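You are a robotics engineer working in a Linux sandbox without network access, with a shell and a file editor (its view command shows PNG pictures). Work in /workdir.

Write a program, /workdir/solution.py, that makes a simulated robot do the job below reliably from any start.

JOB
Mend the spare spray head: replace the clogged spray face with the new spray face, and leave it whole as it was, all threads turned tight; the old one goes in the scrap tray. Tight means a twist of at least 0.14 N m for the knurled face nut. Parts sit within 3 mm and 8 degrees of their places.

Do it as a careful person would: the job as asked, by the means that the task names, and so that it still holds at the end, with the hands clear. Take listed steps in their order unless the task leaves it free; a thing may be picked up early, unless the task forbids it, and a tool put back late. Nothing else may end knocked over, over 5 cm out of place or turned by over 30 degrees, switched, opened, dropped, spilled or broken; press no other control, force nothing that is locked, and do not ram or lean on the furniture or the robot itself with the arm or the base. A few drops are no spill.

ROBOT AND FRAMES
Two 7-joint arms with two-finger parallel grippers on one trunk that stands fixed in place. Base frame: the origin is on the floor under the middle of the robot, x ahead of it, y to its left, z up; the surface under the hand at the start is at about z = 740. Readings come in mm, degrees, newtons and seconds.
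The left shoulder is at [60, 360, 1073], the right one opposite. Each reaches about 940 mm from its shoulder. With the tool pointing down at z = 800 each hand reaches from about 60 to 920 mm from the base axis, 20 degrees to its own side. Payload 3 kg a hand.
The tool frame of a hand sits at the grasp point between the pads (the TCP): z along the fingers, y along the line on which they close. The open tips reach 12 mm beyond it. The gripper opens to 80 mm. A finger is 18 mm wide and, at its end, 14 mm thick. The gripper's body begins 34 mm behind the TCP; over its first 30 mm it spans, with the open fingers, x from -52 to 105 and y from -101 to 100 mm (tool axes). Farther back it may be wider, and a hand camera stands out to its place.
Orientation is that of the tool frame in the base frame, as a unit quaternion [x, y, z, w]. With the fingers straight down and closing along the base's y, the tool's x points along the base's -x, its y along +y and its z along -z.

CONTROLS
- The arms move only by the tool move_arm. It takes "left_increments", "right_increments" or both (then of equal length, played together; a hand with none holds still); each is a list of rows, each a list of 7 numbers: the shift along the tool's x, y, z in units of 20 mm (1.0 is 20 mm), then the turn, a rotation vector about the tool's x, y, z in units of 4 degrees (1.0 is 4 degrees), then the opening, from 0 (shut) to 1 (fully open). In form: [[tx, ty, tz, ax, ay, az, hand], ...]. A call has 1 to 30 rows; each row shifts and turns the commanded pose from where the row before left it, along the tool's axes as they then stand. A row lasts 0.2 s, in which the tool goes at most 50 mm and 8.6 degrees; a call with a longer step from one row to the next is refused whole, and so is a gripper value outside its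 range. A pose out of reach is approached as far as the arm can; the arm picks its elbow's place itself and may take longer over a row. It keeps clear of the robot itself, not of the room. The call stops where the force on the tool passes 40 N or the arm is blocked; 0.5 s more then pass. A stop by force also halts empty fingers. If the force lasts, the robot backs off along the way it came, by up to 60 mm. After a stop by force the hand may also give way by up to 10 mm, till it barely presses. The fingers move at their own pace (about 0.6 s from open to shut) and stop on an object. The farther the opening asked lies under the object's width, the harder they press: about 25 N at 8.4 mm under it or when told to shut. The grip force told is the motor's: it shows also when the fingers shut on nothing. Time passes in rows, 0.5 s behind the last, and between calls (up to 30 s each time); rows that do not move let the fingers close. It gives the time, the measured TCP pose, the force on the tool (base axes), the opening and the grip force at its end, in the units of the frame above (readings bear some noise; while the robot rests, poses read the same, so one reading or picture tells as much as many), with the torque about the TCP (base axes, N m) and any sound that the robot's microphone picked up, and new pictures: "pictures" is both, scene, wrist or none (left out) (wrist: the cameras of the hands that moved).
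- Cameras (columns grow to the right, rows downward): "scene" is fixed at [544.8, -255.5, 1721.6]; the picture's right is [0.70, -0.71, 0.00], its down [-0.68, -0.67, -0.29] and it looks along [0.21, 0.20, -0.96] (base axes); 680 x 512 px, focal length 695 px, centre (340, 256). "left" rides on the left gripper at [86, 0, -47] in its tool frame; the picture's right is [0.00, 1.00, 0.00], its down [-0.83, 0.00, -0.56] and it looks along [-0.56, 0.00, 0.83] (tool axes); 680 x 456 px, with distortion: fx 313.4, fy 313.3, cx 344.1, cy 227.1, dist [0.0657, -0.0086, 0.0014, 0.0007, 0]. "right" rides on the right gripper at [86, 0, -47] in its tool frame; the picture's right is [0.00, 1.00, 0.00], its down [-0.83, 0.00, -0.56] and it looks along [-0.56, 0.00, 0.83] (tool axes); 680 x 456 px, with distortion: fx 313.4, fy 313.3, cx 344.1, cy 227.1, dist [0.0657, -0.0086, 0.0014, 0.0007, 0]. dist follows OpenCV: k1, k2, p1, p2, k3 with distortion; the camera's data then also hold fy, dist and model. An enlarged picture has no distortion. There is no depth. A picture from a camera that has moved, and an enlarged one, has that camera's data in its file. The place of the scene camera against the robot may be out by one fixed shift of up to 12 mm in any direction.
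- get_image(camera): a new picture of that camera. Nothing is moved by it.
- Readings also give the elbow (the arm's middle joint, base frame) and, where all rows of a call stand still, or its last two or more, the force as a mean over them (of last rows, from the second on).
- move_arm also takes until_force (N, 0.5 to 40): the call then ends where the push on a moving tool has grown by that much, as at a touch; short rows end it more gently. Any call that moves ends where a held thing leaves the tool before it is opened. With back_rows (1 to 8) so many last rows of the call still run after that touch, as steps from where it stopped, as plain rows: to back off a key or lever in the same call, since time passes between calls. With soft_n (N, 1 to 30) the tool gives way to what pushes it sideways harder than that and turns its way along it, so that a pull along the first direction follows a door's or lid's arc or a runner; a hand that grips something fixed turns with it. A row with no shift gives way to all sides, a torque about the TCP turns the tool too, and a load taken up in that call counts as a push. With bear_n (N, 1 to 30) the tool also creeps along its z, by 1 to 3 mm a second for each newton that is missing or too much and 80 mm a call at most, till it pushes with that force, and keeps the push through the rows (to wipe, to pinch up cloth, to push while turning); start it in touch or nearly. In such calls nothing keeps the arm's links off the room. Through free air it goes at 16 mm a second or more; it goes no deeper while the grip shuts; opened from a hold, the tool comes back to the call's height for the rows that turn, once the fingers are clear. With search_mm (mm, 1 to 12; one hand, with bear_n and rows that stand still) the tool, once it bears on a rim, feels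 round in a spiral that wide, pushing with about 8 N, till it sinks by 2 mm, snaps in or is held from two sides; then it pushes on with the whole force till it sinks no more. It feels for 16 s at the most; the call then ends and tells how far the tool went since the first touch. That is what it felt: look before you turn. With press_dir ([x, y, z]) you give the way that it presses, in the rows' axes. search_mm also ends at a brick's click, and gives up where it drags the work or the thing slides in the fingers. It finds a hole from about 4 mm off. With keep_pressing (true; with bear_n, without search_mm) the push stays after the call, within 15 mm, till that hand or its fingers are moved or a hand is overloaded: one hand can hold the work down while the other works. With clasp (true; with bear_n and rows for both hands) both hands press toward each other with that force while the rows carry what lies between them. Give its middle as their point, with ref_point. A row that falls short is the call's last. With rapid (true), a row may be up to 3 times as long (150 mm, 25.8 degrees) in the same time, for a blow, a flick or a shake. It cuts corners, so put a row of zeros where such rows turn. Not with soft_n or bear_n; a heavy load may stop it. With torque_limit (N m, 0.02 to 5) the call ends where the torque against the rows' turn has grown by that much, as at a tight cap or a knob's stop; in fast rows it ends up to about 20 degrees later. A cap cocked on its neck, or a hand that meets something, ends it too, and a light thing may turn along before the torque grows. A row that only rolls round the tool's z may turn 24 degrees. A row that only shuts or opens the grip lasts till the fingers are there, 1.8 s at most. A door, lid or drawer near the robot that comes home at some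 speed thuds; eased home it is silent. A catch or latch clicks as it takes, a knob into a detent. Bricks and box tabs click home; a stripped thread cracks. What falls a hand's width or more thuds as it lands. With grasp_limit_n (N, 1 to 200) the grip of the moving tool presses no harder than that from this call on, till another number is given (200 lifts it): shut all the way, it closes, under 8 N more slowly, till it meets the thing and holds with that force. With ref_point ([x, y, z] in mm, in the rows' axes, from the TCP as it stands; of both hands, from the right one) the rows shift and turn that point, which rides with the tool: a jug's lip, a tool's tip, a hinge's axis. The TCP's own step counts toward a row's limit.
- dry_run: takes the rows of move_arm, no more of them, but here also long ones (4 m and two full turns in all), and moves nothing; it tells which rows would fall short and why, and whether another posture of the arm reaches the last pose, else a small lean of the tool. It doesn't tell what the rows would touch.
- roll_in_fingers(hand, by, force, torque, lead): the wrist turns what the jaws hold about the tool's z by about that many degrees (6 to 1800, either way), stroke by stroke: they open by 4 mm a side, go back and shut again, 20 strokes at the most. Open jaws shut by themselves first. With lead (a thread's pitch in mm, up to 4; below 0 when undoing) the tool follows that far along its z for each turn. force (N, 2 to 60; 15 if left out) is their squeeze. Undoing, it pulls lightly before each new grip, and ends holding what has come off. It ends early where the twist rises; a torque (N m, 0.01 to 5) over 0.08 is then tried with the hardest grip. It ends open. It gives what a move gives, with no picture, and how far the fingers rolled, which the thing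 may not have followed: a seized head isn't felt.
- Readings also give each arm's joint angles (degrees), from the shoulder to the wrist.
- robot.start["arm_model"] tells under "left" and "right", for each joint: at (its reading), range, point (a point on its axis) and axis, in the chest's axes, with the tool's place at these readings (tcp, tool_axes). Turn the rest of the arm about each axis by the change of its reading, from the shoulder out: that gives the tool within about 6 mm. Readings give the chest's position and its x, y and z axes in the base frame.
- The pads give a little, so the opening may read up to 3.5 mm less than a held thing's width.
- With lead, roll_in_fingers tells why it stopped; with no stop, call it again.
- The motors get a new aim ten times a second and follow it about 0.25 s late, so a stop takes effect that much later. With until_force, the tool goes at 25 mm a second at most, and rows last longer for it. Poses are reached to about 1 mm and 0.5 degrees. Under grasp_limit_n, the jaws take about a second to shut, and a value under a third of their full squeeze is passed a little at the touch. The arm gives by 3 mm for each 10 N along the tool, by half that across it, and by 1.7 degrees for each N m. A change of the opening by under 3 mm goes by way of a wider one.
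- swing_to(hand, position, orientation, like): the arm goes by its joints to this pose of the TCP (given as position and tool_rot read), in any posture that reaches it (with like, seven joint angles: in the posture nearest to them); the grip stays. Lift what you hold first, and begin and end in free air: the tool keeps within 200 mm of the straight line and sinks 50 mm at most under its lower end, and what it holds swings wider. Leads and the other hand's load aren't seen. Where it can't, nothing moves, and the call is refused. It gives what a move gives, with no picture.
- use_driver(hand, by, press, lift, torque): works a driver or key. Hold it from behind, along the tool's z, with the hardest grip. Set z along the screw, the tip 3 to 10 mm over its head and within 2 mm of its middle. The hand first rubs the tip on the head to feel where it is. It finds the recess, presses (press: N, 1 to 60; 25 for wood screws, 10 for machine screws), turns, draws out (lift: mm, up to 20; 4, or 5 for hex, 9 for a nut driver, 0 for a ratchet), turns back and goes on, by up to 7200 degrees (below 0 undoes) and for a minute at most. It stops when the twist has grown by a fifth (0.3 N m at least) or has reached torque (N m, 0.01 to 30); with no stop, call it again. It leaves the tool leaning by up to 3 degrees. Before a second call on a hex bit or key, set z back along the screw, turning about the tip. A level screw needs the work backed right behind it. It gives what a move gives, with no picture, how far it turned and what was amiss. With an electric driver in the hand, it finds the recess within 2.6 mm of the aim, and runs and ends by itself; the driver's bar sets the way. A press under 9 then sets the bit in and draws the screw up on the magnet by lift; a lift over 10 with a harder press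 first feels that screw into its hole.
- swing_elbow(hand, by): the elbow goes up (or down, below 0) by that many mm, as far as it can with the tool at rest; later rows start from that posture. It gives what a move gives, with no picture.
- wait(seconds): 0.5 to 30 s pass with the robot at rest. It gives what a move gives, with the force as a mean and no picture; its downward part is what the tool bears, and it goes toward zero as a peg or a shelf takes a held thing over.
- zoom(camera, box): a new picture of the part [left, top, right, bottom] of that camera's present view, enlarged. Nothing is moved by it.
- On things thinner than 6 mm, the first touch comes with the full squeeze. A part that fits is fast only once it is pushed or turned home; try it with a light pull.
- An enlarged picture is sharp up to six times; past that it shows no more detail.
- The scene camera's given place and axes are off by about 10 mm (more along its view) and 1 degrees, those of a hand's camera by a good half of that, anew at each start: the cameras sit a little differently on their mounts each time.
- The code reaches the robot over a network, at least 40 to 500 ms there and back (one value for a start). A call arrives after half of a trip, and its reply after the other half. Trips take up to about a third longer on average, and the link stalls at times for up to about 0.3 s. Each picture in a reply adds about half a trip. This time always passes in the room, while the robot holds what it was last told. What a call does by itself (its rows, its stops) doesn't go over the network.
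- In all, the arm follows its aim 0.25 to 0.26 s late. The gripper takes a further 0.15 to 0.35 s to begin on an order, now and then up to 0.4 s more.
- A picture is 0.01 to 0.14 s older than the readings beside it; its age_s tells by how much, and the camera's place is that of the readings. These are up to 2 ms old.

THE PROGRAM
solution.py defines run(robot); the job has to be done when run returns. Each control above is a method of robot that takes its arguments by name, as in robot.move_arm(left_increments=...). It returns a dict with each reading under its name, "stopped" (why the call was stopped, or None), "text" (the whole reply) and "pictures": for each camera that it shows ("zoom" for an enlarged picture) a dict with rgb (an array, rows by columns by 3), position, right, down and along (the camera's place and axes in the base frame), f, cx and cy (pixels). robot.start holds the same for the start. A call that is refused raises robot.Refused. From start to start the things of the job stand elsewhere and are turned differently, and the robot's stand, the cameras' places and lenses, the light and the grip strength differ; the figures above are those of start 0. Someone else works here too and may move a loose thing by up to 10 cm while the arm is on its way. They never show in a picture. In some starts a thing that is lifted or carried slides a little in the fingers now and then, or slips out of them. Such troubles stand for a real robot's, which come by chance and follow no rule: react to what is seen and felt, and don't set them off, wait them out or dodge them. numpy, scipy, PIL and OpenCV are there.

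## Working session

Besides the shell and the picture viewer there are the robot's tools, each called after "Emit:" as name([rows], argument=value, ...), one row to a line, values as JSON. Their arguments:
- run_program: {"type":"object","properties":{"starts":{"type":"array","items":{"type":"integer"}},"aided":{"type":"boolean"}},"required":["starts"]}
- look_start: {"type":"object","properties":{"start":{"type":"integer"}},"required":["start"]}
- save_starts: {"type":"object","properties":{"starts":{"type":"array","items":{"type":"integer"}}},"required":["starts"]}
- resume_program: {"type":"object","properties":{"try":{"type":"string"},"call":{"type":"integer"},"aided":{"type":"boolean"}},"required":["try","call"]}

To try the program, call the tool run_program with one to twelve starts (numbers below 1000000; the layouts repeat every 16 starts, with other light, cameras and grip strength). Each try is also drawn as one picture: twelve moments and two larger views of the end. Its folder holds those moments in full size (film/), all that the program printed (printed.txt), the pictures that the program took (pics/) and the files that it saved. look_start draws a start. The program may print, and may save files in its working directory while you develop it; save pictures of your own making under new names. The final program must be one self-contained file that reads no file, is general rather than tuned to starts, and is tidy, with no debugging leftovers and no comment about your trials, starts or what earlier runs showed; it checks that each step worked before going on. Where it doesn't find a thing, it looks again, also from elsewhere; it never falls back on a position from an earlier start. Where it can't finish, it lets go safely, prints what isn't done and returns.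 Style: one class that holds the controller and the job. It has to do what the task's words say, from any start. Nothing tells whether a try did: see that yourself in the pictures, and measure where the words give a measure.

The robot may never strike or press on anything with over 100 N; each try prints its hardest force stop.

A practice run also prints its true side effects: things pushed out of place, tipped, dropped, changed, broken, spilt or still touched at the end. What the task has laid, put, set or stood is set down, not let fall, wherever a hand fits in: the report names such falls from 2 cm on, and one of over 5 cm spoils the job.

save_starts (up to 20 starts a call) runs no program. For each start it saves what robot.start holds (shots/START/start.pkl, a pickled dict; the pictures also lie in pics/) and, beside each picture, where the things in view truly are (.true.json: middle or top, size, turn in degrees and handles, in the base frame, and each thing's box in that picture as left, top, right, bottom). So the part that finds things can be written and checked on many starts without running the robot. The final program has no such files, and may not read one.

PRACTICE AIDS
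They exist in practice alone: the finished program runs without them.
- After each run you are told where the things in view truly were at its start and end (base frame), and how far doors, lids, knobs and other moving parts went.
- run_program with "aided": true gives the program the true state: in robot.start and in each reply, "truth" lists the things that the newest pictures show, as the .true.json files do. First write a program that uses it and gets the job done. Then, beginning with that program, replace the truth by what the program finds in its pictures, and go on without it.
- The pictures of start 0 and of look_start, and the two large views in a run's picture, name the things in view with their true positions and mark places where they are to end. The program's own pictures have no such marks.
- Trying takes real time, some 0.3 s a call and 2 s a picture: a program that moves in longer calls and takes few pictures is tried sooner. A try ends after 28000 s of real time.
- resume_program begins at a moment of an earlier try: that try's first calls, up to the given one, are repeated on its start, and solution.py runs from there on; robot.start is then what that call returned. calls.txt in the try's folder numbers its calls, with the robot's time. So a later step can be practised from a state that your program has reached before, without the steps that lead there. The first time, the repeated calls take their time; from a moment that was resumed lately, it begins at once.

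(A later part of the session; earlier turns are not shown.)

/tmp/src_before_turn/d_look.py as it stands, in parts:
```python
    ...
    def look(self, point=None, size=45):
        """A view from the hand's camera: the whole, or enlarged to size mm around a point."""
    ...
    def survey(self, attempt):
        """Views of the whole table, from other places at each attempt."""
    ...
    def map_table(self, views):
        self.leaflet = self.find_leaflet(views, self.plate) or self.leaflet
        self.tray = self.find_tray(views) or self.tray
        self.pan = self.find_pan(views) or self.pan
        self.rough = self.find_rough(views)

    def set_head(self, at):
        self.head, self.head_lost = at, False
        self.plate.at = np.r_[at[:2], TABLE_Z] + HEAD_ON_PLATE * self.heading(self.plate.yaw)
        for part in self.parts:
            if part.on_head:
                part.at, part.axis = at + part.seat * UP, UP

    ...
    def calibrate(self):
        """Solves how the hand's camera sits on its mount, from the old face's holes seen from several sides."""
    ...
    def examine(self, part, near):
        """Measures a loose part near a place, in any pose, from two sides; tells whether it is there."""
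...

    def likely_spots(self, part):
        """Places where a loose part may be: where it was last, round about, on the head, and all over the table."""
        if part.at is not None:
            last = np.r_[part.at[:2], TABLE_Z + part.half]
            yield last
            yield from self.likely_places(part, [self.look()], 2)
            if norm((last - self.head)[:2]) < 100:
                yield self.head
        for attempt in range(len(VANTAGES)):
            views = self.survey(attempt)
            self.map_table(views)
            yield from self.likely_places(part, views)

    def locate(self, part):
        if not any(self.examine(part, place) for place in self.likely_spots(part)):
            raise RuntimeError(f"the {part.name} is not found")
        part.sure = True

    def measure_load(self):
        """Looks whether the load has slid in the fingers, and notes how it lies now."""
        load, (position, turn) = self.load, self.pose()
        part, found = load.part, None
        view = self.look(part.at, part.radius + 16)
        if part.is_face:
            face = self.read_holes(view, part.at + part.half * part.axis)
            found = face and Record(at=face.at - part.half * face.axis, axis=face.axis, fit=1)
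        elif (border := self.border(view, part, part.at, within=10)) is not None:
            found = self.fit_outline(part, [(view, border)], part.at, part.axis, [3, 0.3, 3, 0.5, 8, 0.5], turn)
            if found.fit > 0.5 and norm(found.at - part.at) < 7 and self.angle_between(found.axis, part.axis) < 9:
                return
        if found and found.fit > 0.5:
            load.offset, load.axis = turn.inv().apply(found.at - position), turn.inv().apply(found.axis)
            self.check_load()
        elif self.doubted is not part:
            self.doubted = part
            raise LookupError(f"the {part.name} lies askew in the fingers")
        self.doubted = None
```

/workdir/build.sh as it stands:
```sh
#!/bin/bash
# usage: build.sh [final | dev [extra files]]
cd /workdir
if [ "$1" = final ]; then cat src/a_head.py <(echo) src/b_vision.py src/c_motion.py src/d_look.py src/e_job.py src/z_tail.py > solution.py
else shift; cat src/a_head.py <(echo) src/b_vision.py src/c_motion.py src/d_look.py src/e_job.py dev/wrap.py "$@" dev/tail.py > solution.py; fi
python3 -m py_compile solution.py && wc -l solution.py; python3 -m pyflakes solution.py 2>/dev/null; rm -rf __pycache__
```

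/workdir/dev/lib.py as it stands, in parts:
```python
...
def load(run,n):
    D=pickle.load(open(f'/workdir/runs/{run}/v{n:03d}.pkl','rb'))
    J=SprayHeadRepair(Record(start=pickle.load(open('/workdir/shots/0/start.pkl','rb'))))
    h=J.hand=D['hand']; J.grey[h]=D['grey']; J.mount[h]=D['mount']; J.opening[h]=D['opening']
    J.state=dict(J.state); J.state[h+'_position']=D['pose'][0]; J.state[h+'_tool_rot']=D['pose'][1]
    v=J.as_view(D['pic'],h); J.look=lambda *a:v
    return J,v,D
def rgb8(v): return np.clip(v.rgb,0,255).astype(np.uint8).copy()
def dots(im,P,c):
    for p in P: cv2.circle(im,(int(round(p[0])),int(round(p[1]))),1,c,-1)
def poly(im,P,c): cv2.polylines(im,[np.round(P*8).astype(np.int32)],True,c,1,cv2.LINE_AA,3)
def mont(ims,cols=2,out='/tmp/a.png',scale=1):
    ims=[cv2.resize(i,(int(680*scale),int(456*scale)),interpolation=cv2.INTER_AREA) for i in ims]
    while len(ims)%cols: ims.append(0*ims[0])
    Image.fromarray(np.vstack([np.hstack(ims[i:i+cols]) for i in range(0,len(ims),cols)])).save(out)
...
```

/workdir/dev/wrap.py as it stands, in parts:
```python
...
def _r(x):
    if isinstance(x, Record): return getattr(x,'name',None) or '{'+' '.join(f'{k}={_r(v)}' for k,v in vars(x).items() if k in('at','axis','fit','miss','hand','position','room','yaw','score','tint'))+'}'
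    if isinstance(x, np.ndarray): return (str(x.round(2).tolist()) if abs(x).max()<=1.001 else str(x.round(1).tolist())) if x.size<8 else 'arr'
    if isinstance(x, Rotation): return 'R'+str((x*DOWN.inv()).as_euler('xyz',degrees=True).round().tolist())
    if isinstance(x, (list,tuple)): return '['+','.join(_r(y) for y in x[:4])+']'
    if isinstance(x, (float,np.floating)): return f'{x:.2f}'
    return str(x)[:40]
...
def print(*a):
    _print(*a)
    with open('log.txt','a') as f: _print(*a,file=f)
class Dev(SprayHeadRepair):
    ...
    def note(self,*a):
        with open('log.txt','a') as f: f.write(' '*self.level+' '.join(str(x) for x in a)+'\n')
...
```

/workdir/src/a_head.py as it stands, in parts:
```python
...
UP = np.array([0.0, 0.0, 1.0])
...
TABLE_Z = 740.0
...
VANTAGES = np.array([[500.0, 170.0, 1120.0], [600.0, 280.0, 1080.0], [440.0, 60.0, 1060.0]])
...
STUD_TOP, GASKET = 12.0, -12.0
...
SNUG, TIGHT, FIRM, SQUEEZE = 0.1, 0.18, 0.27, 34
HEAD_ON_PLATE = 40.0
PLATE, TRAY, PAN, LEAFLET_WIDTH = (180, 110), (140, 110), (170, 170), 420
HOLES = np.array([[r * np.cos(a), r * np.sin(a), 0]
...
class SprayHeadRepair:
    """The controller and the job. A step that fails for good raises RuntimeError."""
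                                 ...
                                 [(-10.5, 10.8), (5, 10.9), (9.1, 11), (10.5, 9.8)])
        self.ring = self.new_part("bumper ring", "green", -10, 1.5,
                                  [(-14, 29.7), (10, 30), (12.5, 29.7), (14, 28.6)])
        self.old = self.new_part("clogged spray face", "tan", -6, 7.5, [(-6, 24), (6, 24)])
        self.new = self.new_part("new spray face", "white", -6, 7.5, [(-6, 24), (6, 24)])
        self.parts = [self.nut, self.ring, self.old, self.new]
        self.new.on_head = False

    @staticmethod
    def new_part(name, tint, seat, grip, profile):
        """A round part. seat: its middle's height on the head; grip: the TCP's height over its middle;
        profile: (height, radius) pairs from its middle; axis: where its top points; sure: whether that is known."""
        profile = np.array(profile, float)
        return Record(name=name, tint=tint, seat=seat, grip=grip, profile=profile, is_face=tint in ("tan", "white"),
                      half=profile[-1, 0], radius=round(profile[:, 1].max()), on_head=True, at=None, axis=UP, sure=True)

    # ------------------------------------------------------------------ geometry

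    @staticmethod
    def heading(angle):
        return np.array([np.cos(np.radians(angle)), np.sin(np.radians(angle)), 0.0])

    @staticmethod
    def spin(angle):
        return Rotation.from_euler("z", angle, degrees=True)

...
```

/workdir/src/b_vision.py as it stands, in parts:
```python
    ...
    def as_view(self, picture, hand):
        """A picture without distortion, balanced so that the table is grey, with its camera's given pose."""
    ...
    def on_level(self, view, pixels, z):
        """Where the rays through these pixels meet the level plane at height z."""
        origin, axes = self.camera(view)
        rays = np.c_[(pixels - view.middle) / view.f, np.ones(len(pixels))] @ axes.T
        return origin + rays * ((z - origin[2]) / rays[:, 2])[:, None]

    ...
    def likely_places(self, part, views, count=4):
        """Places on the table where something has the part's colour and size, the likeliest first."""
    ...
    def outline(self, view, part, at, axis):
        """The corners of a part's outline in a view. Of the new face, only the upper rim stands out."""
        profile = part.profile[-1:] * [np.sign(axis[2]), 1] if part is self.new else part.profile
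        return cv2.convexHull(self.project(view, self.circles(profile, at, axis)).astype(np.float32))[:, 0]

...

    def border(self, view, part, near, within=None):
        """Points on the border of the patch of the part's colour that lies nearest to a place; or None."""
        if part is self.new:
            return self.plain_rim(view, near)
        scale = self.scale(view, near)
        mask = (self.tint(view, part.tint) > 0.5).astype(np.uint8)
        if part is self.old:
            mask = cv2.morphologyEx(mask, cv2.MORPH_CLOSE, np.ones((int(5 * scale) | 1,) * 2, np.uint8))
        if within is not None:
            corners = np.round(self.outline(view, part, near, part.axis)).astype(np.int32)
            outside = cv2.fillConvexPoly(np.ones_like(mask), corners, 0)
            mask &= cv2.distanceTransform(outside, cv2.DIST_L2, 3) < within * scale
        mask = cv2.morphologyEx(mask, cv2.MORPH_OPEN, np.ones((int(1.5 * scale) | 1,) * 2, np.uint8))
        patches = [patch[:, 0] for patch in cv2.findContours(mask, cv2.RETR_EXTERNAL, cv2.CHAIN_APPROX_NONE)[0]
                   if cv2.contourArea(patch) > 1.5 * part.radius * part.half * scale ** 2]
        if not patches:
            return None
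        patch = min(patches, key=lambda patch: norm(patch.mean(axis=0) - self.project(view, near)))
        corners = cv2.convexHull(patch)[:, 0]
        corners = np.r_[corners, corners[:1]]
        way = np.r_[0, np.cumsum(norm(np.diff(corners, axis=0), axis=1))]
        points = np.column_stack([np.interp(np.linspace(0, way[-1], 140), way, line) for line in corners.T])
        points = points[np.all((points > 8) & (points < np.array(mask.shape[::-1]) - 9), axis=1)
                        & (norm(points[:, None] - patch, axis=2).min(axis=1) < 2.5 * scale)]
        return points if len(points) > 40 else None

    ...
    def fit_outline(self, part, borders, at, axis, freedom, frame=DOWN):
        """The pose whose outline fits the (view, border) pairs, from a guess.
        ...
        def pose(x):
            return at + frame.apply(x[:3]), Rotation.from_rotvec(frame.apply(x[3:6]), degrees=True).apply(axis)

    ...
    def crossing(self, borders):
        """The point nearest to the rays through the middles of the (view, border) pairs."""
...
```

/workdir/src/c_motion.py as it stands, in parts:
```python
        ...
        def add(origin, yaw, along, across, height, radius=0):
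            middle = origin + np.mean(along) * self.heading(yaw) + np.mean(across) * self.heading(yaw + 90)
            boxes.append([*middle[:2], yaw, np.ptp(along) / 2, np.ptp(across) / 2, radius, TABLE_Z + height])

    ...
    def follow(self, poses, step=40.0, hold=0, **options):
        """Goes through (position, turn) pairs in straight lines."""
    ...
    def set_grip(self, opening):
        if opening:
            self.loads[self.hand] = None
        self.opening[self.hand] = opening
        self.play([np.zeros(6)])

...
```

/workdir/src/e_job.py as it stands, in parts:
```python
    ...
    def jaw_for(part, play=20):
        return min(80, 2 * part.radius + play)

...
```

```bash
cd /workdir; cat > dev/replay.py <<'EOF'
exec(open('/workdir/dev/lib.py').read())
def pic(run,name):
    f=f'/workdir/runs/{run}/pics/{name}'
    d=json.load(open(f+'.json')); d['rgb']=np.array(Image.open(f+'.png').convert('RGB')); return d
def job(run,hand,cal,head):
    J=SprayHeadRepair(Record(start=pickle.load(open('/workdir/shots/0/start.pkl','rb'))))
    J.hand=hand; J.grey[hand]=np.median(pic(run,'000_'+hand)['rgb'].reshape(-1,3),axis=0)
    J.plate=Record(yaw=0,at=None); J.set_head(np.array(head,float))
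    it=iter(cal); J.hover=lambda *a,**k:None; J.look=lambda *a:J.as_view(pic(run,next(it)),hand)
    J.calibrate(); print(J.head,J.mount[hand]); return J
EOF
cat > /tmp/t1.py <<'EOF'
exec(open('/workdir/dev/replay.py').read())
run='036_start31005'
J=job(run,'right',['027_zoom','029_zoom','032_zoom','035_zoom'],[642,-47,830])
ring=J.ring; ims=[]
for names in (['144_zoom','146_zoom'],):
    near=J.head.copy(); B=[]
    for n in names:
        v=J.as_view(pic(run,n),'right'); b=J.border(v,ring,near); B.append((v,b)); near=J.on_level(v,b.mean(axis=0)[None],near[2])[0]; print(len(b),near)
    fits=[J.fit_outline(ring,B,J.crossing(B),a,[10,10,10,60,60,60]) for a in [UP,*map(J.heading,(0,45,90,135))]]
    for f in fits: print(f)
    f=min(fits,key=lambda f:f.miss)
    for v,b in B:
        im=rgb8(v); dots(im,b,(255,0,0)); poly(im,J.outline(v,ring,f.at,f.axis),(255,255,0)); ims.append(im)
mont(ims)
EOF
python3 /tmp/t1.py
```

```text
[641.82 -48.05 830.  ] [ 1.37 -1.97 -4.2   0.42 -0.03  0.45]
106 [632.23 -68.65 830.  ]
92 [645.43 -60.09 830.  ]
namespace(at=array([641.13, -48.13, 820.47]), axis=array([-0.  , -0.03,  1.  ]), fit=np.float64(0.5858585858585859), miss=np.float64(0.48527261204412064))
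namespace(at=array([633.7 , -51.24, 831.48]), axis=array([ 0.95, -0.03, -0.32]), fit=np.float64(0.19696969696969696), miss=np.float64(0.8256137000714104))
namespace(at=array([640.22, -49.34, 823.88]), axis=array([ 0.51,  0.47, -0.72]), fit=np.float64(0.4494949494949495), miss=np.float64(0.6448583801074516))
namespace(at=array([641.19, -48.22, 819.09]), axis=array([-0.01,  0.03, -1.  ]), fit=np.float64(0.5707070707070707), miss=np.float64(0.5015980189009693))
namespace(at=array([637.88, -45.39, 825.34]), axis=array([-0.66,  0.69,  0.29]), fit=np.float64(0.1414141414141414), miss=np.float64(0.8847617785728804))
```

View /tmp/a.png

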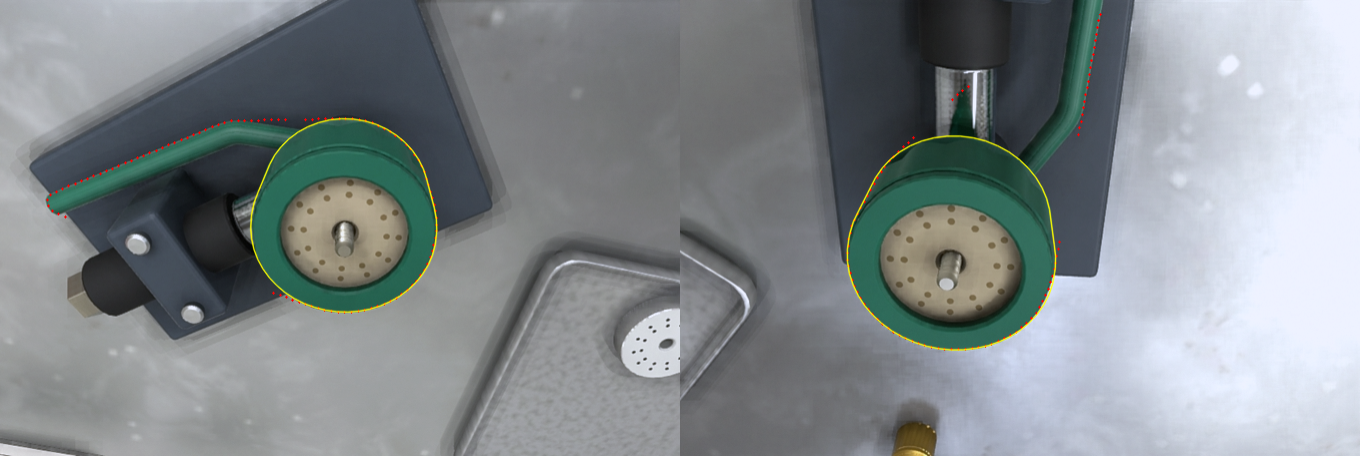

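```bash
cd /workdir; cp -r src dev/src_v1; python3 - <<'EOF'
import re
p='src/b_vision.py'; s=open(p).read()
old='''    def border(self, view, part, near, within=None):
'''
new='''    @staticmethod
    def without_bars(mask, width):
        """The patches of a mask, filled, without the bars on them that are thinner than a width in pixels."""
        patches = cv2.findContours(mask, cv2.RETR_EXTERNAL, cv2.CHAIN_APPROX_SIMPLE)[0]
        filled = cv2.drawContours(mask.copy(), patches, -1, 1, cv2.FILLED)
        shallow = cv2.distanceTransform(filled, cv2.DIST_L2, 5) < width / 2
        return filled & (cv2.distanceTransform(shallow.astype(np.uint8), cv2.DIST_L2, 5) < 0.7 * width)

    def border(self, view, part, near, within=None):
'''
assert old in s; s=s.replace(old,new)
old='''            mask &= cv2.distanceTransform(outside, cv2.DIST_L2, 3) < within * scale
'''
new=old+'''        elif part is self.ring:
            mask = self.without_bars(mask, LEVER_WIDTH * scale)
'''
assert old in s; s=s.replace(old,new); open(p,'w').write(s)
p='src/a_head.py'; s=open(p).read()
s=s.replace("HEAD_ON_PLATE = 40.0\n","HEAD_ON_PLATE, LEVER_WIDTH = 40.0, 14.0\n"); open(p,'w').write(s)
EOF
python3 /tmp/t1.py
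cat > /tmp/t2.py <<'EOF'
exec(open('/workdir/dev/lib.py').read())
import re,os
rows=[]
for lg in sorted(glob.glob('/workdir/runs/*/log.txt')):
    run=lg.split('/')[-2]
    if int(run[:3])<15: continue
    t=open(lg).read()
    for m in re.finditer(r'> read_part bumper ring\n\s*view (\d+)\n(?:.*\n){0,3}?\s*< read_part (\w+) (\[.*?\])(\[.*?\])',t):
        n=int(m.group(1))
        if not os.path.exists(f'/workdir/runs/{run}/v{n:03d}.pkl'): continue
        J,v,D=load(run,n); at=np.array(eval(m.group(3))); ax=np.array(eval(m.group(4))); ax=ax/norm(ax)
        out=[]
        for strip in (0,1):
            J.without_bars=SprayHeadRepair.without_bars if strip else (lambda m,w:m)
            b=J.border(v,J.ring,at)
            out.append(None if b is None else J.fit_outline(J.ring,[(v,b)],at,ax,[10,10,.05,.2,.2,10]))
        a,b=out
        rows.append((run,n,m.group(2),a and round(a.fit,2),b and round(b.fit,2),a and b and round(norm(a.at-b.at),2)))
print(len(rows))
for r in rows:
    if r[3] is None or r[4] is None or abs(r[3]-r[4])>.03 or r[5]>.15: print(r)
print(np.percentile([r[4] for r in rows if r[4] and r[2]=='True'],[0,5,50]))
EOF
python3 /tmp/t2.py
```

```text
[641.82 -48.05 830.  ] [ 1.37 -1.97 -4.2   0.42 -0.03  0.45]
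140 [634.89 -50.28 830.  ]
138 [645.01 -54.27 830.  ]
namespace(at=array([641.11, -48.18, 820.6 ]), axis=array([ 0., -0.,  1.]), fit=np.float64(0.7913669064748201), miss=np.float64(0.32941422856176755))
namespace(at=array([637.29, -48.96, 827.85]), axis=array([ 0.92, -0.28, -0.26]), fit=np.float64(0.17985611510791366), miss=np.float64(0.8475105471520799))
namespace(at=array([640.82, -48.53, 821.12]), axis=array([ 0.36,  0.7 , -0.61]), fit=np.float64(0.49640287769784175), miss=np.float64(0.6048705298947916))
namespace(at=array([641.  , -48.62, 821.12]), axis=array([ 0.35,  0.71, -0.61]), fit=np.float64(0.48201438848920863), miss=np.float64(0.6088926087426462))
namespace(at=array([637.92, -45.61, 825.43]), axis=array([-0.69,  0.59,  0.41]), fit=np.float64(0.24100719424460432), miss=np.float64(0.7936551567403558))
65
('015_start25', 21, 'False', np.float64(0.3), np.float64(0.28), np.float64(1.4))
('015_start25', 27, 'True', np.float64(0.87), np.float64(0.84), np.float64(0.21))
('016_start22', 24, 'False', np.float64(0.63), np.float64(0.88), np.float64(0.26))
('016_start22', 37, 'True', np.float64(0.66), np.float64(0.87), np.float64(0.07))
('028_start80', 19, 'True', np.float64(0.85), np.float64(0.87), np.float64(0.18))
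('028_start80', 29, 'True', np.float64(0.92), np.float64(0.96), np.float64(0.01))
[0.84 0.88 0.98]
```

View /tmp/a.png

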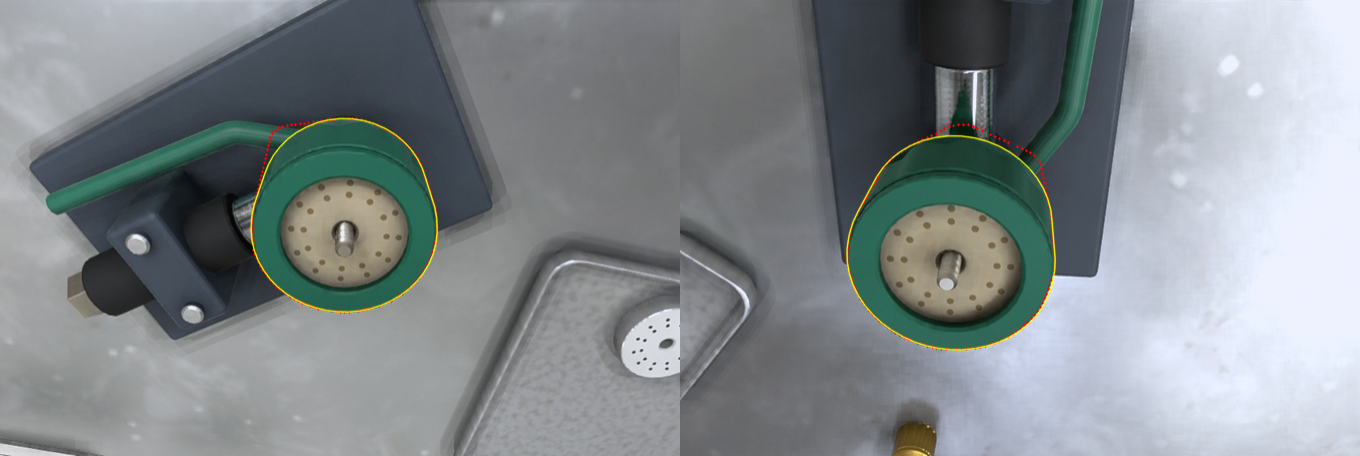

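```bash
cd /workdir; sed -i 's/< 0.7 \* width)/< 0.6 * width)/' src/b_vision.py; python3 /tmp/t1.py | sed -n 4p; python3 /tmp/t2.py
python3 - <<'EOF'
p='/workdir/src/d_look.py'; s=open(p).read()
old=s[s.index('    def likely_spots'):s.index('    def measure_load')]
new='''    def likely_spots(self, part):
        """Places where a loose part may be: where it was last, round about, on the head, and all over the table."""
        if part.at is not None:
            last, from_head = np.r_[part.at[:2], TABLE_Z + part.half], norm((part.at - self.head)[:2])
            yield self.head if from_head < 35 else last
            yield from self.likely_places(part, [self.look()], 2)
            if from_head < 100:
                yield self.head
        for attempt in range(len(VANTAGES)):
            views = self.survey(attempt)
            self.map_table(views)
            yield from self.likely_places(part, views)

    def locate(self, part):
        for place in self.likely_spots(part):
            with suppress(LookupError):
                if self.examine(part, place):
                    part.sure = True
                    return
        raise RuntimeError(f"the {part.name} is not found")

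'''
open(p,'w').write(s.replace(old,new))
EOF
cat dev/tail.py; sed -n 80,100p dev/wrap.py; cat dev/exp_corner.py | head -30; cat dev/brief.sh
```

```text
namespace(at=array([641.09, -48.21, 820.66]), axis=array([0.  , 0.01, 1.  ]), fit=np.float64(0.8285714285714286), miss=np.float64(0.3028772517840414))
65
('015_start25', 21, 'False', np.float64(0.3), np.float64(0.35), np.float64(0.25))
('015_start25', 27, 'True', np.float64(0.87), np.float64(0.86), np.float64(0.2))
('016_start22', 24, 'False', np.float64(0.63), np.float64(0.91), np.float64(0.22))
('016_start22', 37, 'True', np.float64(0.66), np.float64(0.91), np.float64(0.05))
('028_start70', 29, 'True', np.float64(0.99), np.float64(0.93), np.float64(0.02))
('028_start80', 19, 'True', np.float64(0.85), np.float64(0.91), np.float64(0.19))
('028_start80', 29, 'True', np.float64(0.92), np.float64(0.96), np.float64(0.01))
[0.86 0.91 0.98]

_wrap_all()
def run(robot):
    try: Dev(robot).mend()
    except Exception: print(_tb.format_exc())

def _mend(self):
    self.prepare(None)
    def shove(part,goal):
        # practice only: wedge a part
        self.switch(self.nearest_hand(part.at)); self.locate(part)
        top=part.at+(part.half+FINGER_TIP)*UP; turn=self.attitude(top,0)
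        self.travel(top+40*UP,turn); self.set_grip(0); self.rise(-50,3,until_force=3)
        self.follow([(np.r_[goal[:2],self.pose()[0][2]],turn)],3,**self.bearing_down(4)); self.rise(50); part.sure=False
    sign=np.sign(self.new.at-self.pan.at)
    shove(self.new,self.pan.at+56*sign)
    self.attempt(lambda p:(self.fetch(p),self.park()),self.new)
    for part in (self.nut,self.ring):
        self.attempt(self.strip,part); self.locate(part)
        self.note('SLIDE'); self.slide_clear(part); self.attempt(lambda p:(self.fetch(p),self.park()),part)
Dev.mend=_mend
#!/bin/bash
# brief log: no plain moves
grep -v "^ *\. t[0-9]* n[0-9]* [lr] [^ ]* [^ ]* [^ ]* [^ ]* [^ ]* [^ ]* [^ ]* el[0-9]*  " runs/$1/log.txt | grep -v "> hover\|> close_on\|> fit_outline\|> plan_grasp\|comes_off\|> measure_head\|stopped in row.*as much as was asked\|> likely" | sed 's/cpu[0-9.]*$//' | cut -c1-${2:-170}
```

```bash
cd /workdir; cat > dev/exp_drop.py <<'EOF'

# practice only: lets each part go over the head, once on the way off and once on the way on
_done=set()
def _drop(self,part,key):
    if (part.name,key) in _done: return
    _done.add((part.name,key))
    rng=np.random.default_rng(int(abs(self.robot.start['left_position'][0]*1000+self.grey['left'].sum()*7))+len(_done))
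    if rng.random()<0.25: return
    d=rng.choice([0,5,12,22]); p,R=self.pose()
    up=0 if key=='off' else self.head[2]+STUD_TOP+part.half+rng.choice([8,25])-part.at[2]
    self.follow([(p+d*self.heading(rng.random()*360)+up*UP,R)],10)
    self.note('DROP',part.name,key,d,_r(part.at-self.head))
    self.set_grip(self.jaw_for(part,14)); part.sure=False
    raise LookupError(f'test drop of the {part.name} {key} {d}')
_take_off=Dev.take_off
def _t(self,part):
    _take_off(self,part); _drop(self,part,'off')
Dev.take_off=_t
_ml=Dev.measure_load
def _m(self):
    _ml(self); _drop(self,self.load.part,'on')
Dev.measure_load=_m
EOF
./build.sh dev dev/exp_drop.py
```

```text
1510 solution.py
```

Emit:
run_program(starts=[96,97,98,99,101,104], aided=true)

```text
start 96: the program ran to its end; ended at 505 s after 198 calls; force stops 0; side effects: none; picture: runs/037_start96/film.png
truly, at the start (base frame, mm): spare spray valve middle [690.0, -105.0, 791.0], turned -81.0 degrees; new spray face middle [833.0, -25.0, 746.0], turned 1.0 degrees; bumper ring middle [683.0, -65.0, 820.0], turned -81.0 degrees; knurled face nut middle [683.0, -65.0, 840.0], turned -81.0 degrees; clogged spray face middle [683.0, -65.0, 824.0], turned -81.0 degrees; scrap top [819.0, -314.0, 744.0], turned -118.0 degrees; scrap tray middle [819.0, -314.0, 756.0], turned -118.0 degrees; spare parts pan middle [805.0, 150.0, 747.0], turned -90.0 degrees
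truly, at the end (base frame, mm): spare spray valve middle [690.0, -105.0, 791.0], turned -81.0 degrees; new spray face middle [833.0, -25.0, 746.0], turned 1.0 degrees; bumper ring middle [684.0, -65.0, 820.0], turned -81.0 degrees; knurled face nut middle [696.0, -63.0, 846.0], turned 165.0 degrees; clogged spray face middle [684.0, -65.0, 824.0], turned -81.0 degrees; scrap top [819.0, -314.0, 744.0], turned -118.0 degrees; blue tape gun middle [763.0, 645.0, 769.0], turned 5.0 degrees
truly, parts that move: brown carton right top flap turns from 90 (shut) to 0 (open) degrees: -0 at the start, -0 to -0 on the way, -0 at the end; brown carton back top flap turns from 90 (shut) to 0 (open) degrees: 0 at the start, 0 to 0 on the way, 0 at the end; brown carton right wall turns from 90 (shut) to 0 (open) degrees: 2 at the start, 2 to 2 on the way, 2 at the end; brown carton back wall turns from 90 (shut) to 0 (open) degrees: 178 at the start, 178 to 178 on the way, 178 at the end
Trying again: test drop of the knurled face nut off 12.
Stopped: the knurled face nut is not found. Not done: take the nut off; take the bumper ring off; put the clogged face in the scrap tray; fit the new face; fit the bumper ring; turn the nut tight.

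start 97: the program ran to its end; ended at 1586 s after 651 calls; force stops 0; side effects: none; picture: runs/037_start97/film.png
truly, at the start (base frame, mm): spare spray valve middle [613.0, -89.0, 791.0], turned -86.0 degrees; new spray face middle [731.0, -86.0, 746.0], turned -29.0 degrees; bumper ring middle [610.0, -49.0, 820.0], turned -86.0 degrees; knurled face nut middle [610.0, -49.0, 840.0], turned -86.0 degrees; clogged spray face middle [610.0, -49.0, 824.0], turned -86.0 degrees; scrap top [752.0, -329.0, 744.0], turned -106.0 degrees; spare parts pan middle [705.0, 150.0, 747.0], turned -90.0 degrees; scrap tray middle [752.0, -329.0, 756.0], turned -106.0 degrees
truly, at the end (base frame, mm): 
truly, parts that move: brown carton right bottom flap turns from 90 (shut) to 0 (open) degrees: -0 at the start, -0 to -0 on the way, -0 at the end; brown carton right wall turns from 90 (shut) to 0 (open) degrees: 2 at the start, 2 to 2 on the way, 2 at the end; brown carton back bottom flap turns from 90 (shut) to 0 (open) degrees: 0 at the start, 0 to 0 on the way, 0 at the end
Trying again: test drop of the knurled face nut off 12.
Trying again: test drop of the bumper ring off 12.
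Trying again: test drop of the new spray face on 0.
Trying again: the fingers met something at the new spray face.
Trying again: the fingers met something at the new spray face.
Trying again: the bumper ring does not stay in its place.
Trying again: the bumper ring does not stay in its place.
Trying again: the bumper ring does not stay in its place.
Trying again: the bumper ring does not stay in its place.
Trying again: the bumper ring does not stay in its place.
Trying again: the bumper ring does not stay in its place.
Trying again: the bumper ring does not stay in its place.
Trying again: the bumper ring does not stay in its place.
Trying again: the bumper ring does not stay in its place.
Trying again: the bumper ring does not stay in its place.
Trying again: the bumper ring does not stay in its place.
Trying again: the bumper ring does not stay in its place.
Stopped: it went wrong too often. Not done: fit the bumper ring; turn the nut tight.

start 98: the program ran to its end; ended at 1585 s after 590 calls; force stops 0; side effects: none; picture: runs/037_start98/film.png
truly, at the start (base frame, mm): spare spray valve middle [712.0, 36.0, 791.0], turned -125.0 degrees; new spray face middle [695.0, 229.0, 746.0], turned -14.0 degrees; bumper ring middle [735.0, 69.0, 820.0], turned -125.0 degrees; knurled face nut middle [735.0, 69.0, 840.0], turned -125.0 degrees; clogged spray face middle [735.0, 69.0, 824.0], turned -125.0 degrees; scrap top [800.0, -240.0, 744.0], turned -112.0 degrees; scrap tray middle [800.0, -240.0, 756.0], turned -112.0 degrees; spare parts pan middle [805.0, 250.0, 747.0], turned -90.0 degrees
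truly, at the end (base frame, mm): spare spray valve middle [712.0, 36.0, 791.0], turned -125.0 degrees; new spray face middle [736.0, 69.0, 824.0], turned -37.0 degrees; bumper ring middle [780.0, 4.0, 763.0], turned 162.0 degrees; knurled face nut middle [600.0, 140.0, 750.0], turned 38.0 degrees; clogged spray face middle [810.0, -242.0, 750.0], turned 153.0 degrees; scrap top [800.0, -240.0, 744.0], turned -112.0 degrees
Trying again: test drop of the clogged spray face off 5.
Trying again: test drop of the bumper ring on 5.
Trying again: the bumper ring does not stay in its place.
Trying again: the bumper ring does not stay in its place.
Trying again: the bumper ring does not stay in its place.
Trying again: the bumper ring does not stay in its place.
Trying again: the bumper ring does not stay in its place.
Trying again: the bumper ring does not stay in its place.
Trying again: the bumper ring does not stay in its place.
Trying again: the bumper ring does not stay in its place.
Trying again: the bumper ring does not stay in its place.
Trying again: the bumper ring does not stay in its place.
Trying again: the bumper ring does not stay in its place.
Stopped: it went wrong too often. Not done: fit the bumper ring; turn the nut tight.

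start 99: the program ran to its end; ended at 392 s after 170 calls; force stops 0; side effects: none; picture: runs/037_start99/film.png
truly, at the start (base frame, mm): spare spray valve middle [706.0, 19.0, 791.0], turned -112.0 degrees; new spray face middle [793.0, 285.0, 750.0], turned 162.0 degrees; bumper ring middle [720.0, 56.0, 820.0], turned -112.0 degrees; knurled face nut middle [720.0, 56.0, 840.0], turned -112.0 degrees; clogged spray face middle [720.0, 56.0, 824.0], turned -112.0 degrees; scrap top [779.0, -204.0, 744.0], turned -76.0 degrees; scrap tray middle [779.0, -204.0, 756.0], turned -76.0 degrees; spare parts pan middle [755.0, 250.0, 747.0], turned -90.0 degrees
truly, at the end (base frame, mm): spare spray valve middle [706.0, 19.0, 791.0], turned -112.0 degrees; new spray face middle [793.0, 285.0, 750.0], turned 162.0 degrees; bumper ring middle [720.0, 56.0, 820.0], turned -112.0 degrees; knurled face nut middle [735.0, 61.0, 843.0], turned 104.0 degrees; clogged spray face middle [720.0, 56.0, 824.0], turned -112.0 degrees; scrap top [779.0, -204.0, 744.0], turned -76.0 degrees
Trying again: test drop of the knurled face nut off 5.
Stopped: the knurled face nut is not found. Not done: take the nut off; take the bumper ring off; put the clogged face in the scrap tray; fit the new face; fit the bumper ring; turn the nut tight.

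start 101: the program ran to its end; ended at 1579 s after 881 calls; force stops 0; side effects: none; picture: runs/037_start101/film.png
truly, at the start (base frame, mm): spare spray valve middle [682.0, 17.0, 791.0], turned -80.0 degrees; new spray face middle [840.0, -19.0, 746.0], turned -99.0 degrees; bumper ring middle [675.0, 56.0, 820.0], turned -80.0 degrees; knurled face nut middle [675.0, 56.0, 840.0], turned -80.0 degrees; clogged spray face middle [675.0, 56.0, 824.0], turned -80.0 degrees; scrap top [787.0, -198.0, 744.0], turned -59.0 degrees; scrap tray middle [787.0, -198.0, 756.0], turned -59.0 degrees; spare parts pan middle [766.0, 250.0, 747.0], turned -91.0 degrees
truly, at the end (base frame, mm): spare spray valve middle [681.0, 17.0, 791.0], turned -80.0 degrees; new spray face middle [675.0, 56.0, 824.0], turned 85.0 degrees; bumper ring middle [674.0, 57.0, 820.0], turned 44.0 degrees; knurled face nut middle [674.0, 57.0, 840.0], turned 84.0 degrees; clogged spray face middle [514.0, 8.0, 746.0], turned 31.0 degrees; scrap top [787.0, -198.0, 744.0], turned -59.0 degrees; blue tape gun middle [713.0, 745.0, 769.0], turned 5.0 degrees
Trying again: test drop of the knurled face nut off 12.
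Trying again: test drop of the clogged spray face off 5.
Trying again: the fingers missed the new spray face.
Trying again: test drop of the new spray face on 22.
Trying again: the new spray face lies askew in the fingers.
Trying again: test drop of the bumper ring on 12.
Trying again: the bumper ring does not get upright into the right hand.
Trying again: the bumper ring does not get upright into the right hand.
Trying again: the bumper ring does not get upright into the right hand.
Trying again: the bumper ring does not get upright into the right hand.

start 104: the program ran to its end; ended at 368 s after 165 calls; force stops 0; side effects: none; picture: runs/037_start104/film.png
truly, at the start (base frame, mm): spare spray valve middle [639.0, -39.0, 791.0], turned -65.0 degrees; new spray face middle [589.0, 192.0, 746.0], turned 18.0 degrees; bumper ring middle [622.0, -3.0, 820.0], turned -65.0 degrees; knurled face nut middle [622.0, -3.0, 840.0], turned -65.0 degrees; clogged spray face middle [622.0, -3.0, 824.0], turned -65.0 degrees; scrap top [733.0, -261.0, 744.0], turned -94.0 degrees; spare parts pan middle [705.0, 200.0, 747.0], turned -90.0 degrees; scrap tray middle [733.0, -261.0, 756.0], turned -94.0 degrees; spray head leaflet middle [931.0, 22.0, 873.0], turned -86.0 degrees
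truly, at the end (base frame, mm): spare spray valve middle [638.0, -39.0, 791.0], turned -64.0 degrees; new spray face middle [589.0, 192.0, 746.0], turned 18.0 degrees; bumper ring middle [620.0, -3.0, 820.0], turned -64.0 degrees; knurled face nut middle [620.0, -3.0, 846.0], turned -56.0 degrees; clogged spray face middle [620.0, -3.0, 824.0], turned -64.0 degrees; scrap top [733.0, -261.0, 744.0], turned -94.0 degrees; blue tape gun middle [663.0, 695.0, 769.0], turned 5.0 degrees; scrap tray middle [733.0, -261.0, 756.0], turned -94.0 degrees
Trying again: test drop of the knurled face nut off 0.
Stopped: the knurled face nut is not found. Not done: take the nut off; take the bumper ring off; put the clogged face in the scrap tray; fit the new face; fit the bumper ring; turn the nut tight.
```

```bash
cd /workdir; python3 - <<'EOF'
import glob,re
for lg in sorted(glob.glob('runs/*/log.txt')):
    L=open(lg).read().split('\n')
    for i,l in enumerate(L):
        if 'has left the fingers' in l and 'Trying' in l:
            mv=[x for x in L[:i] if re.match(r'\s*\. t',x)]
            fn=[x.strip().split()[1] for x in L[:i] if x.strip().startswith('>') and x.strip().split()[1] in('take_off','park','set_down','pick_up','lower_onto_head','turn_over','unscrew')]
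            hd=[x for x in L[:i] if '< measure_head' in x]
            h=re.search(r'\[([-\d., ]+)\]',hd[-1]).group(1) if hd else '0,0,0'
            h=[float(x) for x in h.split(',')]
            P=[[float(y) for y in x.split()[4].split(',')] for x in mv[-3:]]
            print(lg.split('/')[1],l.split()[3],fn[-1],' > '.join(f"d{((p[0]-h[0])**2+(p[1]-h[1])**2)**.5:.0f} z{p[2]:.0f}" for p in P), mv[-1].split()[2], 'row' in mv[-1] and re.search(r'row \d+',mv[-1]).group(0))
EOF
dev/brief.sh 037_start101 130 | sed -n '/DROP clogged/,/test drop of the new/p' | grep -v "view\|< fit_outline" | head -70
```

```text
010_start1 bumper lower_onto_head d231 z756 > d231 z786 > d164 z840 n17 row 7
015_start20 clogged pick_up d248 z754 > d248 z754 > d247 z784 n2 row 2
015_start21 clogged set_down d234 z754 > d235 z785 > d271 z798 n12 row 12
015_start21 bumper lower_onto_head d115 z755 > d115 z786 > d115 z786 n10 row 1
015_start25 bumper take_off d1 z822 > d1 z830 > d1 z869 n5 row 5
015_start25 new lower_onto_head d131 z754 > d131 z784 > d2 z890 n11 row 11
015_start25 knurled lower_onto_head d180 z759 > d181 z790 > d105 z837 n17 row 9
015_start25 knurled set_down d158 z757 > d159 z786 > d171 z803 n11 row 8
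015_start29 knurled lower_onto_head d167 z760 > d168 z790 > d61 z873 n14 row 10
016_start18 clogged set_down d251 z753 > d250 z784 > d261 z796 n14 row 11
016_start22 bumper take_off d0 z821 > d1 z831 > d0 z868 n5 row 5
016_start25 bumper lower_onto_head d151 z756 > d149 z784 > d87 z874 n11 row 7
016_start25 knurled lower_onto_head d164 z759 > d165 z790 > d98 z838 n17 row 9
016_start35 clogged set_down d253 z754 > d253 z784 > d253 z784 n12 row 1
016_start51 bumper lower_onto_head d185 z756 > d184 z786 > d121 z850 n15 row 8
024_start68 new lower_onto_head d146 z753 > d148 z783 > d147 z800 n10 row 3
024_start72 bumper lower_onto_head d156 z756 > d156 z786 > d102 z854 n13 row 7
024_start77 new set_down d204 z787 > d156 z796 > d158 z769 n6 row 6
024_start77 new lower_onto_head d156 z754 > d156 z784 > d92 z864 n11 row 8
028_start66 bumper lower_onto_head d196 z756 > d196 z786 > d110 z862 n15 row 9
028_start67 knurled set_down d0 z860 > d0 z871 > d146 z814 n10 row 10
028_start67 knurled set_down d259 z786 > d202 z800 > d202 z793 n7 row 3
028_start67 knurled set_down d215 z756 > d216 z786 > d216 z786 n11 row 1
028_start76 bumper lower_onto_head d197 z756 > d196 z786 > d128 z850 n15 row 8
028_start80 bumper take_off d1 z821 > d0 z831 > d2 z867 n5 row 5
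030_start12011 bumper set_down d1 z868 > d193 z800 > d193 z799 n7 row 1
  DROP clogged spray face off 5 [1.9, -4.0, 27.8]
Trying again: test drop of the clogged spray face off 5.
> recover clogged spray face
 > locate clogged spray face
  > examine clogged spray face [674.5, 56.3, 830.0]
  < examine False [676.4, 52.3, 857.8][0.0, -0.0, 1.0] true clogged s[677, 50, 841]y-92t62 
  < likely_places [[620.0, 10.0, 746.0],[664.0, 20.0, 746.0]]  
  > examine clogged spray face [620.0, 10.0, 746.0]
  < examine False [676.4, 52.3, 857.8][0.0, -0.0, 1.0] true clogged s[677, 50, 841]y-92t62 
  > examine clogged spray face [664.0, 20.0, 746.0]
  < examine False [676.4, 52.3, 857.8][0.0, -0.0, 1.0] true clogged s[677, 50, 841]y-92t62 
  > examine clogged spray face [674.5, 56.3, 830.0]
  < examine False [676.4, 52.3, 857.8][0.0, -0.0, 1.0] true clogged s[677, 50, 841]y-92t62 
  > survey 0
   SWING 253.1 [4.7, -14.4, -25.9, 144.3, -8.6, 48.7, -14.9] None
  < survey [{hand=left},{hand=right}]  
  > map_table [{hand=left},{hand=right}]
   > find_tray [{hand=left},{hand=right}]
   < find_tray {score=0.85 yaw=120 at=[788.9, -198.1, 740.0]}  
  < map_table None leaf{score=2.83 yaw=-4.50 at=[924.1, -7.6, 740.0]} tray{score=0.85 yaw=120 at=[788.9, -198.1, 740.0]} pan{score
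  < likely_places [[766.0, 128.0, 746.0],[726.0, 98.0, 746.0],[716.0, 36.0, 746.0],[766.0, 20.0, 746.0]]  
  > examine clogged spray face [766.0, 128.0, 746.0]
  < examine False [676.4, 52.3, 857.8][0.0, -0.0, 1.0] true clogged s[677, 50, 841]y-92t62 
  > examine clogged spray face [726.0, 98.0, 746.0]
  < examine False [676.4, 52.3, 857.8][0.0, -0.0, 1.0] true clogged s[677, 50, 841]y-92t62 
  > examine clogged spray face [716.0, 36.0, 746.0]
  < examine False [676.4, 52.3, 857.8][0.0, -0.0, 1.0] true clogged s[677, 50, 841]y-92t62 
  > examine clogged spray face [766.0, 20.0, 746.0]
  < examine False [676.4, 52.3, 857.8][0.0, -0.0, 1.0] true clogged s[677, 50, 841]y-92t62 
  > survey 1
  < survey [{hand=right},{hand=left}]  
  > map_table [{hand=right},{hand=left}]
   > find_tray [{hand=right},{hand=left}]
   < find_tray {score=0.79 yaw=123 at=[787.4, -200.8, 740.0]}  
  < map_table None leaf{score=2.85 yaw=-6.00 at=[920.0, -11.1, 740.0]} tray{score=0.79 yaw=123 at=[787.4, -200.8, 740.0]} pan{scor
  < likely_places [[742.0, -24.0, 746.0],[704.0, 16.0, 746.0],[720.0, 128.0, 746.0],[740.0, -104.0, 746.0]]  
  > examine clogged spray face [742.0, -24.0, 746.0]
  < examine False [676.4, 52.3, 857.8][0.0, -0.0, 1.0] true clogged s[677, 50, 841]y-92t62 
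  > examine clogged spray face [704.0, 16.0, 746.0]
  < examine False [676.4, 52.3, 857.8][0.0, -0.0, 1.0] true clogged s[677, 50, 841]y-92t62 
  > examine clogged spray face [720.0, 128.0, 746.0]
  < examine False [676.4, 52.3, 857.8][0.0, -0.0, 1.0] true clogged s[677, 50, 841]y-92t62 
  > examine clogged spray face [740.0, -104.0, 746.0]
  < examine False [676.4, 52.3, 857.8][0.0, -0.0, 1.0] true clogged s[677, 50, 841]y-92t62 
  > survey 2
  < survey [{hand=left},{hand=right}]  
  > map_table [{hand=left},{hand=right}]
   > find_tray [{hand=left},{hand=right}]
   < find_tray {score=0.61 yaw=126 at=[786.4, -186.9, 740.0]}  
  < map_table None leaf{score=2.76 yaw=-6.00 at=[929.3, 0.0, 740.0]} tray{score=0.61 yaw=126 at=[786.4, -186.9, 740.0]} pan{score=
  < likely_places [[752.0, 40.0, 746.0],[788.0, 84.0, 746.0],[344.0, 170.0, 746.0],[650.0, 94.0, 746.0]]  
  > examine clogged spray face [752.0, 40.0, 746.0]
  < examine True [677.1, 51.0, 840.7][-0.32, 0.81, -0.49] true clogged s[677, 50, 841]y-92t62 
> scrap clogged spray face
 > pick_up clogged spray face right
  < plan_grasp {hand=right position=[678.0, 48.9, 844.0] room=3.63}  
  > read_part clogged spray face
  < read_part True [676.8, 50.8, 840.7][-0.34, 0.8, -0.49] true clogged s[677, 50, 841]y-92t62 
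  < close_on None offset [-0.1, 0.0, 4.3][-0.44, 0.02, 0.9] at [676.8, 50.8, 840.7] true clogged s[678, 50, 842]y-92t62 
 > park [right]
  > set_down {hand=right position=[499.3, 21.7, 750.3] room=20}
  < set_down True  
 > pick_up clogged spray face right
  > locate clogged spray face
   > examine clogged spray face [501.5, 20.0, 746.0]
   < examine True [501.4, 20.5, 746.0][0.0, 0.0, 1.0] true clogged s[502, 20, 746]y-80t0 
  < plan_grasp {hand=right position=[501.4, 20.5, 753.6] room=20}  
  > read_part clogged spray face
  < read_part True [501.3, 20.9, 746.0][0.0, 0.0, 1.0] true clogged s[502, 20, 746]y-80t0 
  < close_on None offset [-0.7, -0.0, 7.9][0.0, 0.0, -1.0] at [501.3, 20.9, 746.0] true clogged s[501, 20, 746]y-80t0 
```

```bash
cd /workdir; F='view\|< fit_outline\|map_table\|find_tray\|survey\|SWING\|> examine\|> read_part\|> locate\|> measure_load\|> set_down'
dev/brief.sh 037_start101 150 | sed -n '/offset \[-0.7, -0.0, 7.9\]/,$p' | grep -v "$F" | head -75
```

```text
  < close_on None offset [-0.7, -0.0, 7.9][0.0, 0.0, -1.0] at [501.3, 20.9, 746.0] true clogged s[501, 20, 746]y-80t0 
 < set_down True  
 < read_part True [786.8, -186.6, 750.0][0.0, 0.0, 1.0] true clogged s[787, -188, 750]y-100t0 
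> fit_face new spray face
 > fetch new spray face
  > pick_up new spray face left
   < plan_grasp {hand=right position=[836.0, -18.0, 756.4] room=7.51}  
    MOVED new spray face [839.0, -18.0, 746.0] [837.0, -14.0, 746.0] 0.0 tilt 0
   < read_part True [837.8, -15.3, 746.0][0.0, 0.0, 1.0] true new spray[837, -14, 746]y-99t0 
   MOVED new spray face [837.0, -14.0, 746.0] [789.0, 65.0, 746.0] 0.0 tilt 0
Trying again: the fingers missed the new spray face.
> recover new spray face
  < examine True [789.6, 65.9, 746.0][0.0, 0.0, 1.0] true new spray[789, 65, 746]y-99t0 
> fit_face new spray face
 > fetch new spray face
  > pick_up new spray face left
   < plan_grasp {hand=left position=[789.6, 65.9, 753.6] room=20}  
   < read_part True [789.6, 64.7, 746.0][0.0, 0.0, 1.0] true new spray[789, 65, 746]y-99t0 
   < close_on None offset [-0.4, -0.0, 7.8][0.0, -0.01, -1.0] at [789.6, 64.7, 746.0] true new spray[789, 64, 746]y-99t0 
 > lower_onto_head new spray face 0 12.00 -6
  < measure_head None [674.8, 56.3, 830.0][4.71, 0.49, -0.83, 0.2, 0.17, 0.36] true spare spr[682, 17, 791]y-80t0 new spray[675, 57, 882]y55t0 bumper 
   DROP new spray face on 22 [-22.6, 3.2, 44.1]
Trying again: test drop of the new spray face on 22.
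> recover new spray face
  < examine False [652.2, 59.5, 874.1][-0.0, -0.01, 1.0] true new spray[573, 19, 746]y166t180 
  < likely_places [[788.0, -190.0, 746.0],[726.0, -80.0, 746.0]]  
  < examine True [786.9, -186.8, 750.0][-0.0, -0.0, -1.0] true new spray[573, 19, 746]y166t180 
> fit_face new spray face
 > fetch new spray face
  > pick_up new spray face right
   < plan_grasp {hand=right position=[786.9, -186.8, 757.6] room=5.91}  
   < read_part True [786.8, -186.9, 750.0][-0.0, -0.0, -1.0] true new spray[573, 19, 746]y166t180 
   < close_on None offset [-0.0, -0.0, 7.6][-0.01, 0.0, 1.0] at [786.8, -186.9, 750.0] true new spray[573, 19, 746]y166t180 
   MOVED clogged spray face [787.0, -186.0, 750.0] [788.0, -187.0, 780.0] 0.0 tilt 0
  > turn_over
   > point_across [494.8, 90.0, 915.0] 0
    MOVED clogged spray face [788.0, -187.0, 780.0] [496.0, -111.0, 908.0] -60.0 tilt 0
    MOVED clogged spray face [496.0, -111.0, 908.0] [496.0, 8.0, 914.0] 340.0 tilt 90
   > point_across [495.6, 8.4, 914.4] 90
   < close_on None offset [-0.8, 0.0, 6.9][-0.01, -0.01, -1.0] at [495.6, 8.4, 914.4] true new spray[573, 19, 746]y166t180 
 > lower_onto_head new spray face 0 12.00 -6
  MOVED clogged spray face [495.0, 9.0, 915.0] [675.0, 57.0, 883.0] -135.0 tilt 180
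  < measure_head None [674.5, 56.1, 830.0][4.71, 0.49, -0.83, 0.2, 0.17, 0.36] true spare spr[682, 17, 791]y-80t0 new spray[573, 19, 746]y166t180 bump
Trying again: the new spray face lies askew in the fingers.
> recover new spray face
 > park
   MOVED clogged spray face [675.0, 57.0, 883.0] [500.0, 21.0, 787.0] 0.0 tilt 180
   MOVED clogged spray face [500.0, 21.0, 787.0] [500.0, 19.0, 758.0] 0.0 tilt 179
   MOVED clogged spray face [500.0, 19.0, 758.0] [500.0, 20.0, 746.0] 0.0 tilt 180
  < set_down True  
  < examine True [573.7, 18.7, 746.0][-0.0, -0.0, -1.0] true new spray[573, 19, 746]y166t180 
> fit_face new spray face
 > fetch new spray face
  > pick_up new spray face right
   < plan_grasp {hand=right position=[573.7, 18.7, 753.6] room=5.69}  
   < read_part True [572.5, 19.6, 746.0][-0.0, -0.0, -1.0] true new spray[573, 19, 746]y166t180 
   < close_on None offset [0.5, -0.0, 8.2][0.0, 0.0, 1.0] at [572.5, 19.6, 746.0] true new spray[573, 20, 746]y166t180 
  > turn_over
   > point_across [494.5, 90.0, 915.0] 0
   > point_across [494.7, 9.1, 912.7] 90
   < close_on None offset [0.8, 0.0, 7.8][0.0, -0.01, -1.0] at [494.7, 9.1, 912.7] true new spray[495, 10, 913]y180t90 
 > lower_onto_head new spray face 0 12.00 -6
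  < measure_head None [674.5, 56.3, 830.0][4.71, 0.49, -0.83, 0.2, 0.17, 0.36] true spare spr[682, 17, 791]y-80t0 new spray[673, 57, 882]y86t1 bumper 
  < measure_load None offset [0.4, -0.5, 6.8][-0.0, -0.01, -1.0] at [673.2, 56.6, 882.8] true new spray[673, 57, 883]y86t1 
 > press 10
 > let_go_on_head new spray face
 < measure_head None [675.2, 56.2, 830.0][4.71, 0.49, -0.83, 0.2, 0.17, 0.36] true spare spr[682, 17, 791]y-80t0 new spray[675, 56, 824]y86t0 bumper r
> fit_ring bumper ring
 > fetch bumper ring
  > pick_up bumper ring left
   < plan_grasp {hand=left position=[559.8, 178.4, 755.5] room=20}  
   < read_part True [559.6, 178.5, 754.0][0.0, 0.0, 1.0] true bumper ri[560, 179, 754]y-80t0 
   < close_on None offset [0.2, 0.0, 1.8][0.0, 0.01, -1.0] at [559.6, 178.5, 754.0] true bumper ri[559, 178, 754]y-80t0 
 > lower_onto_head bumper ring 0 0 -10
  < measure_head None [675.1, 56.2, 830.0][4.71, 0.49, -0.83, 0.2, 0.17, 0.36] true spare spr[682, 17, 791]y-80t0 new spray[675, 56, 824]y86t0 bumper 
```

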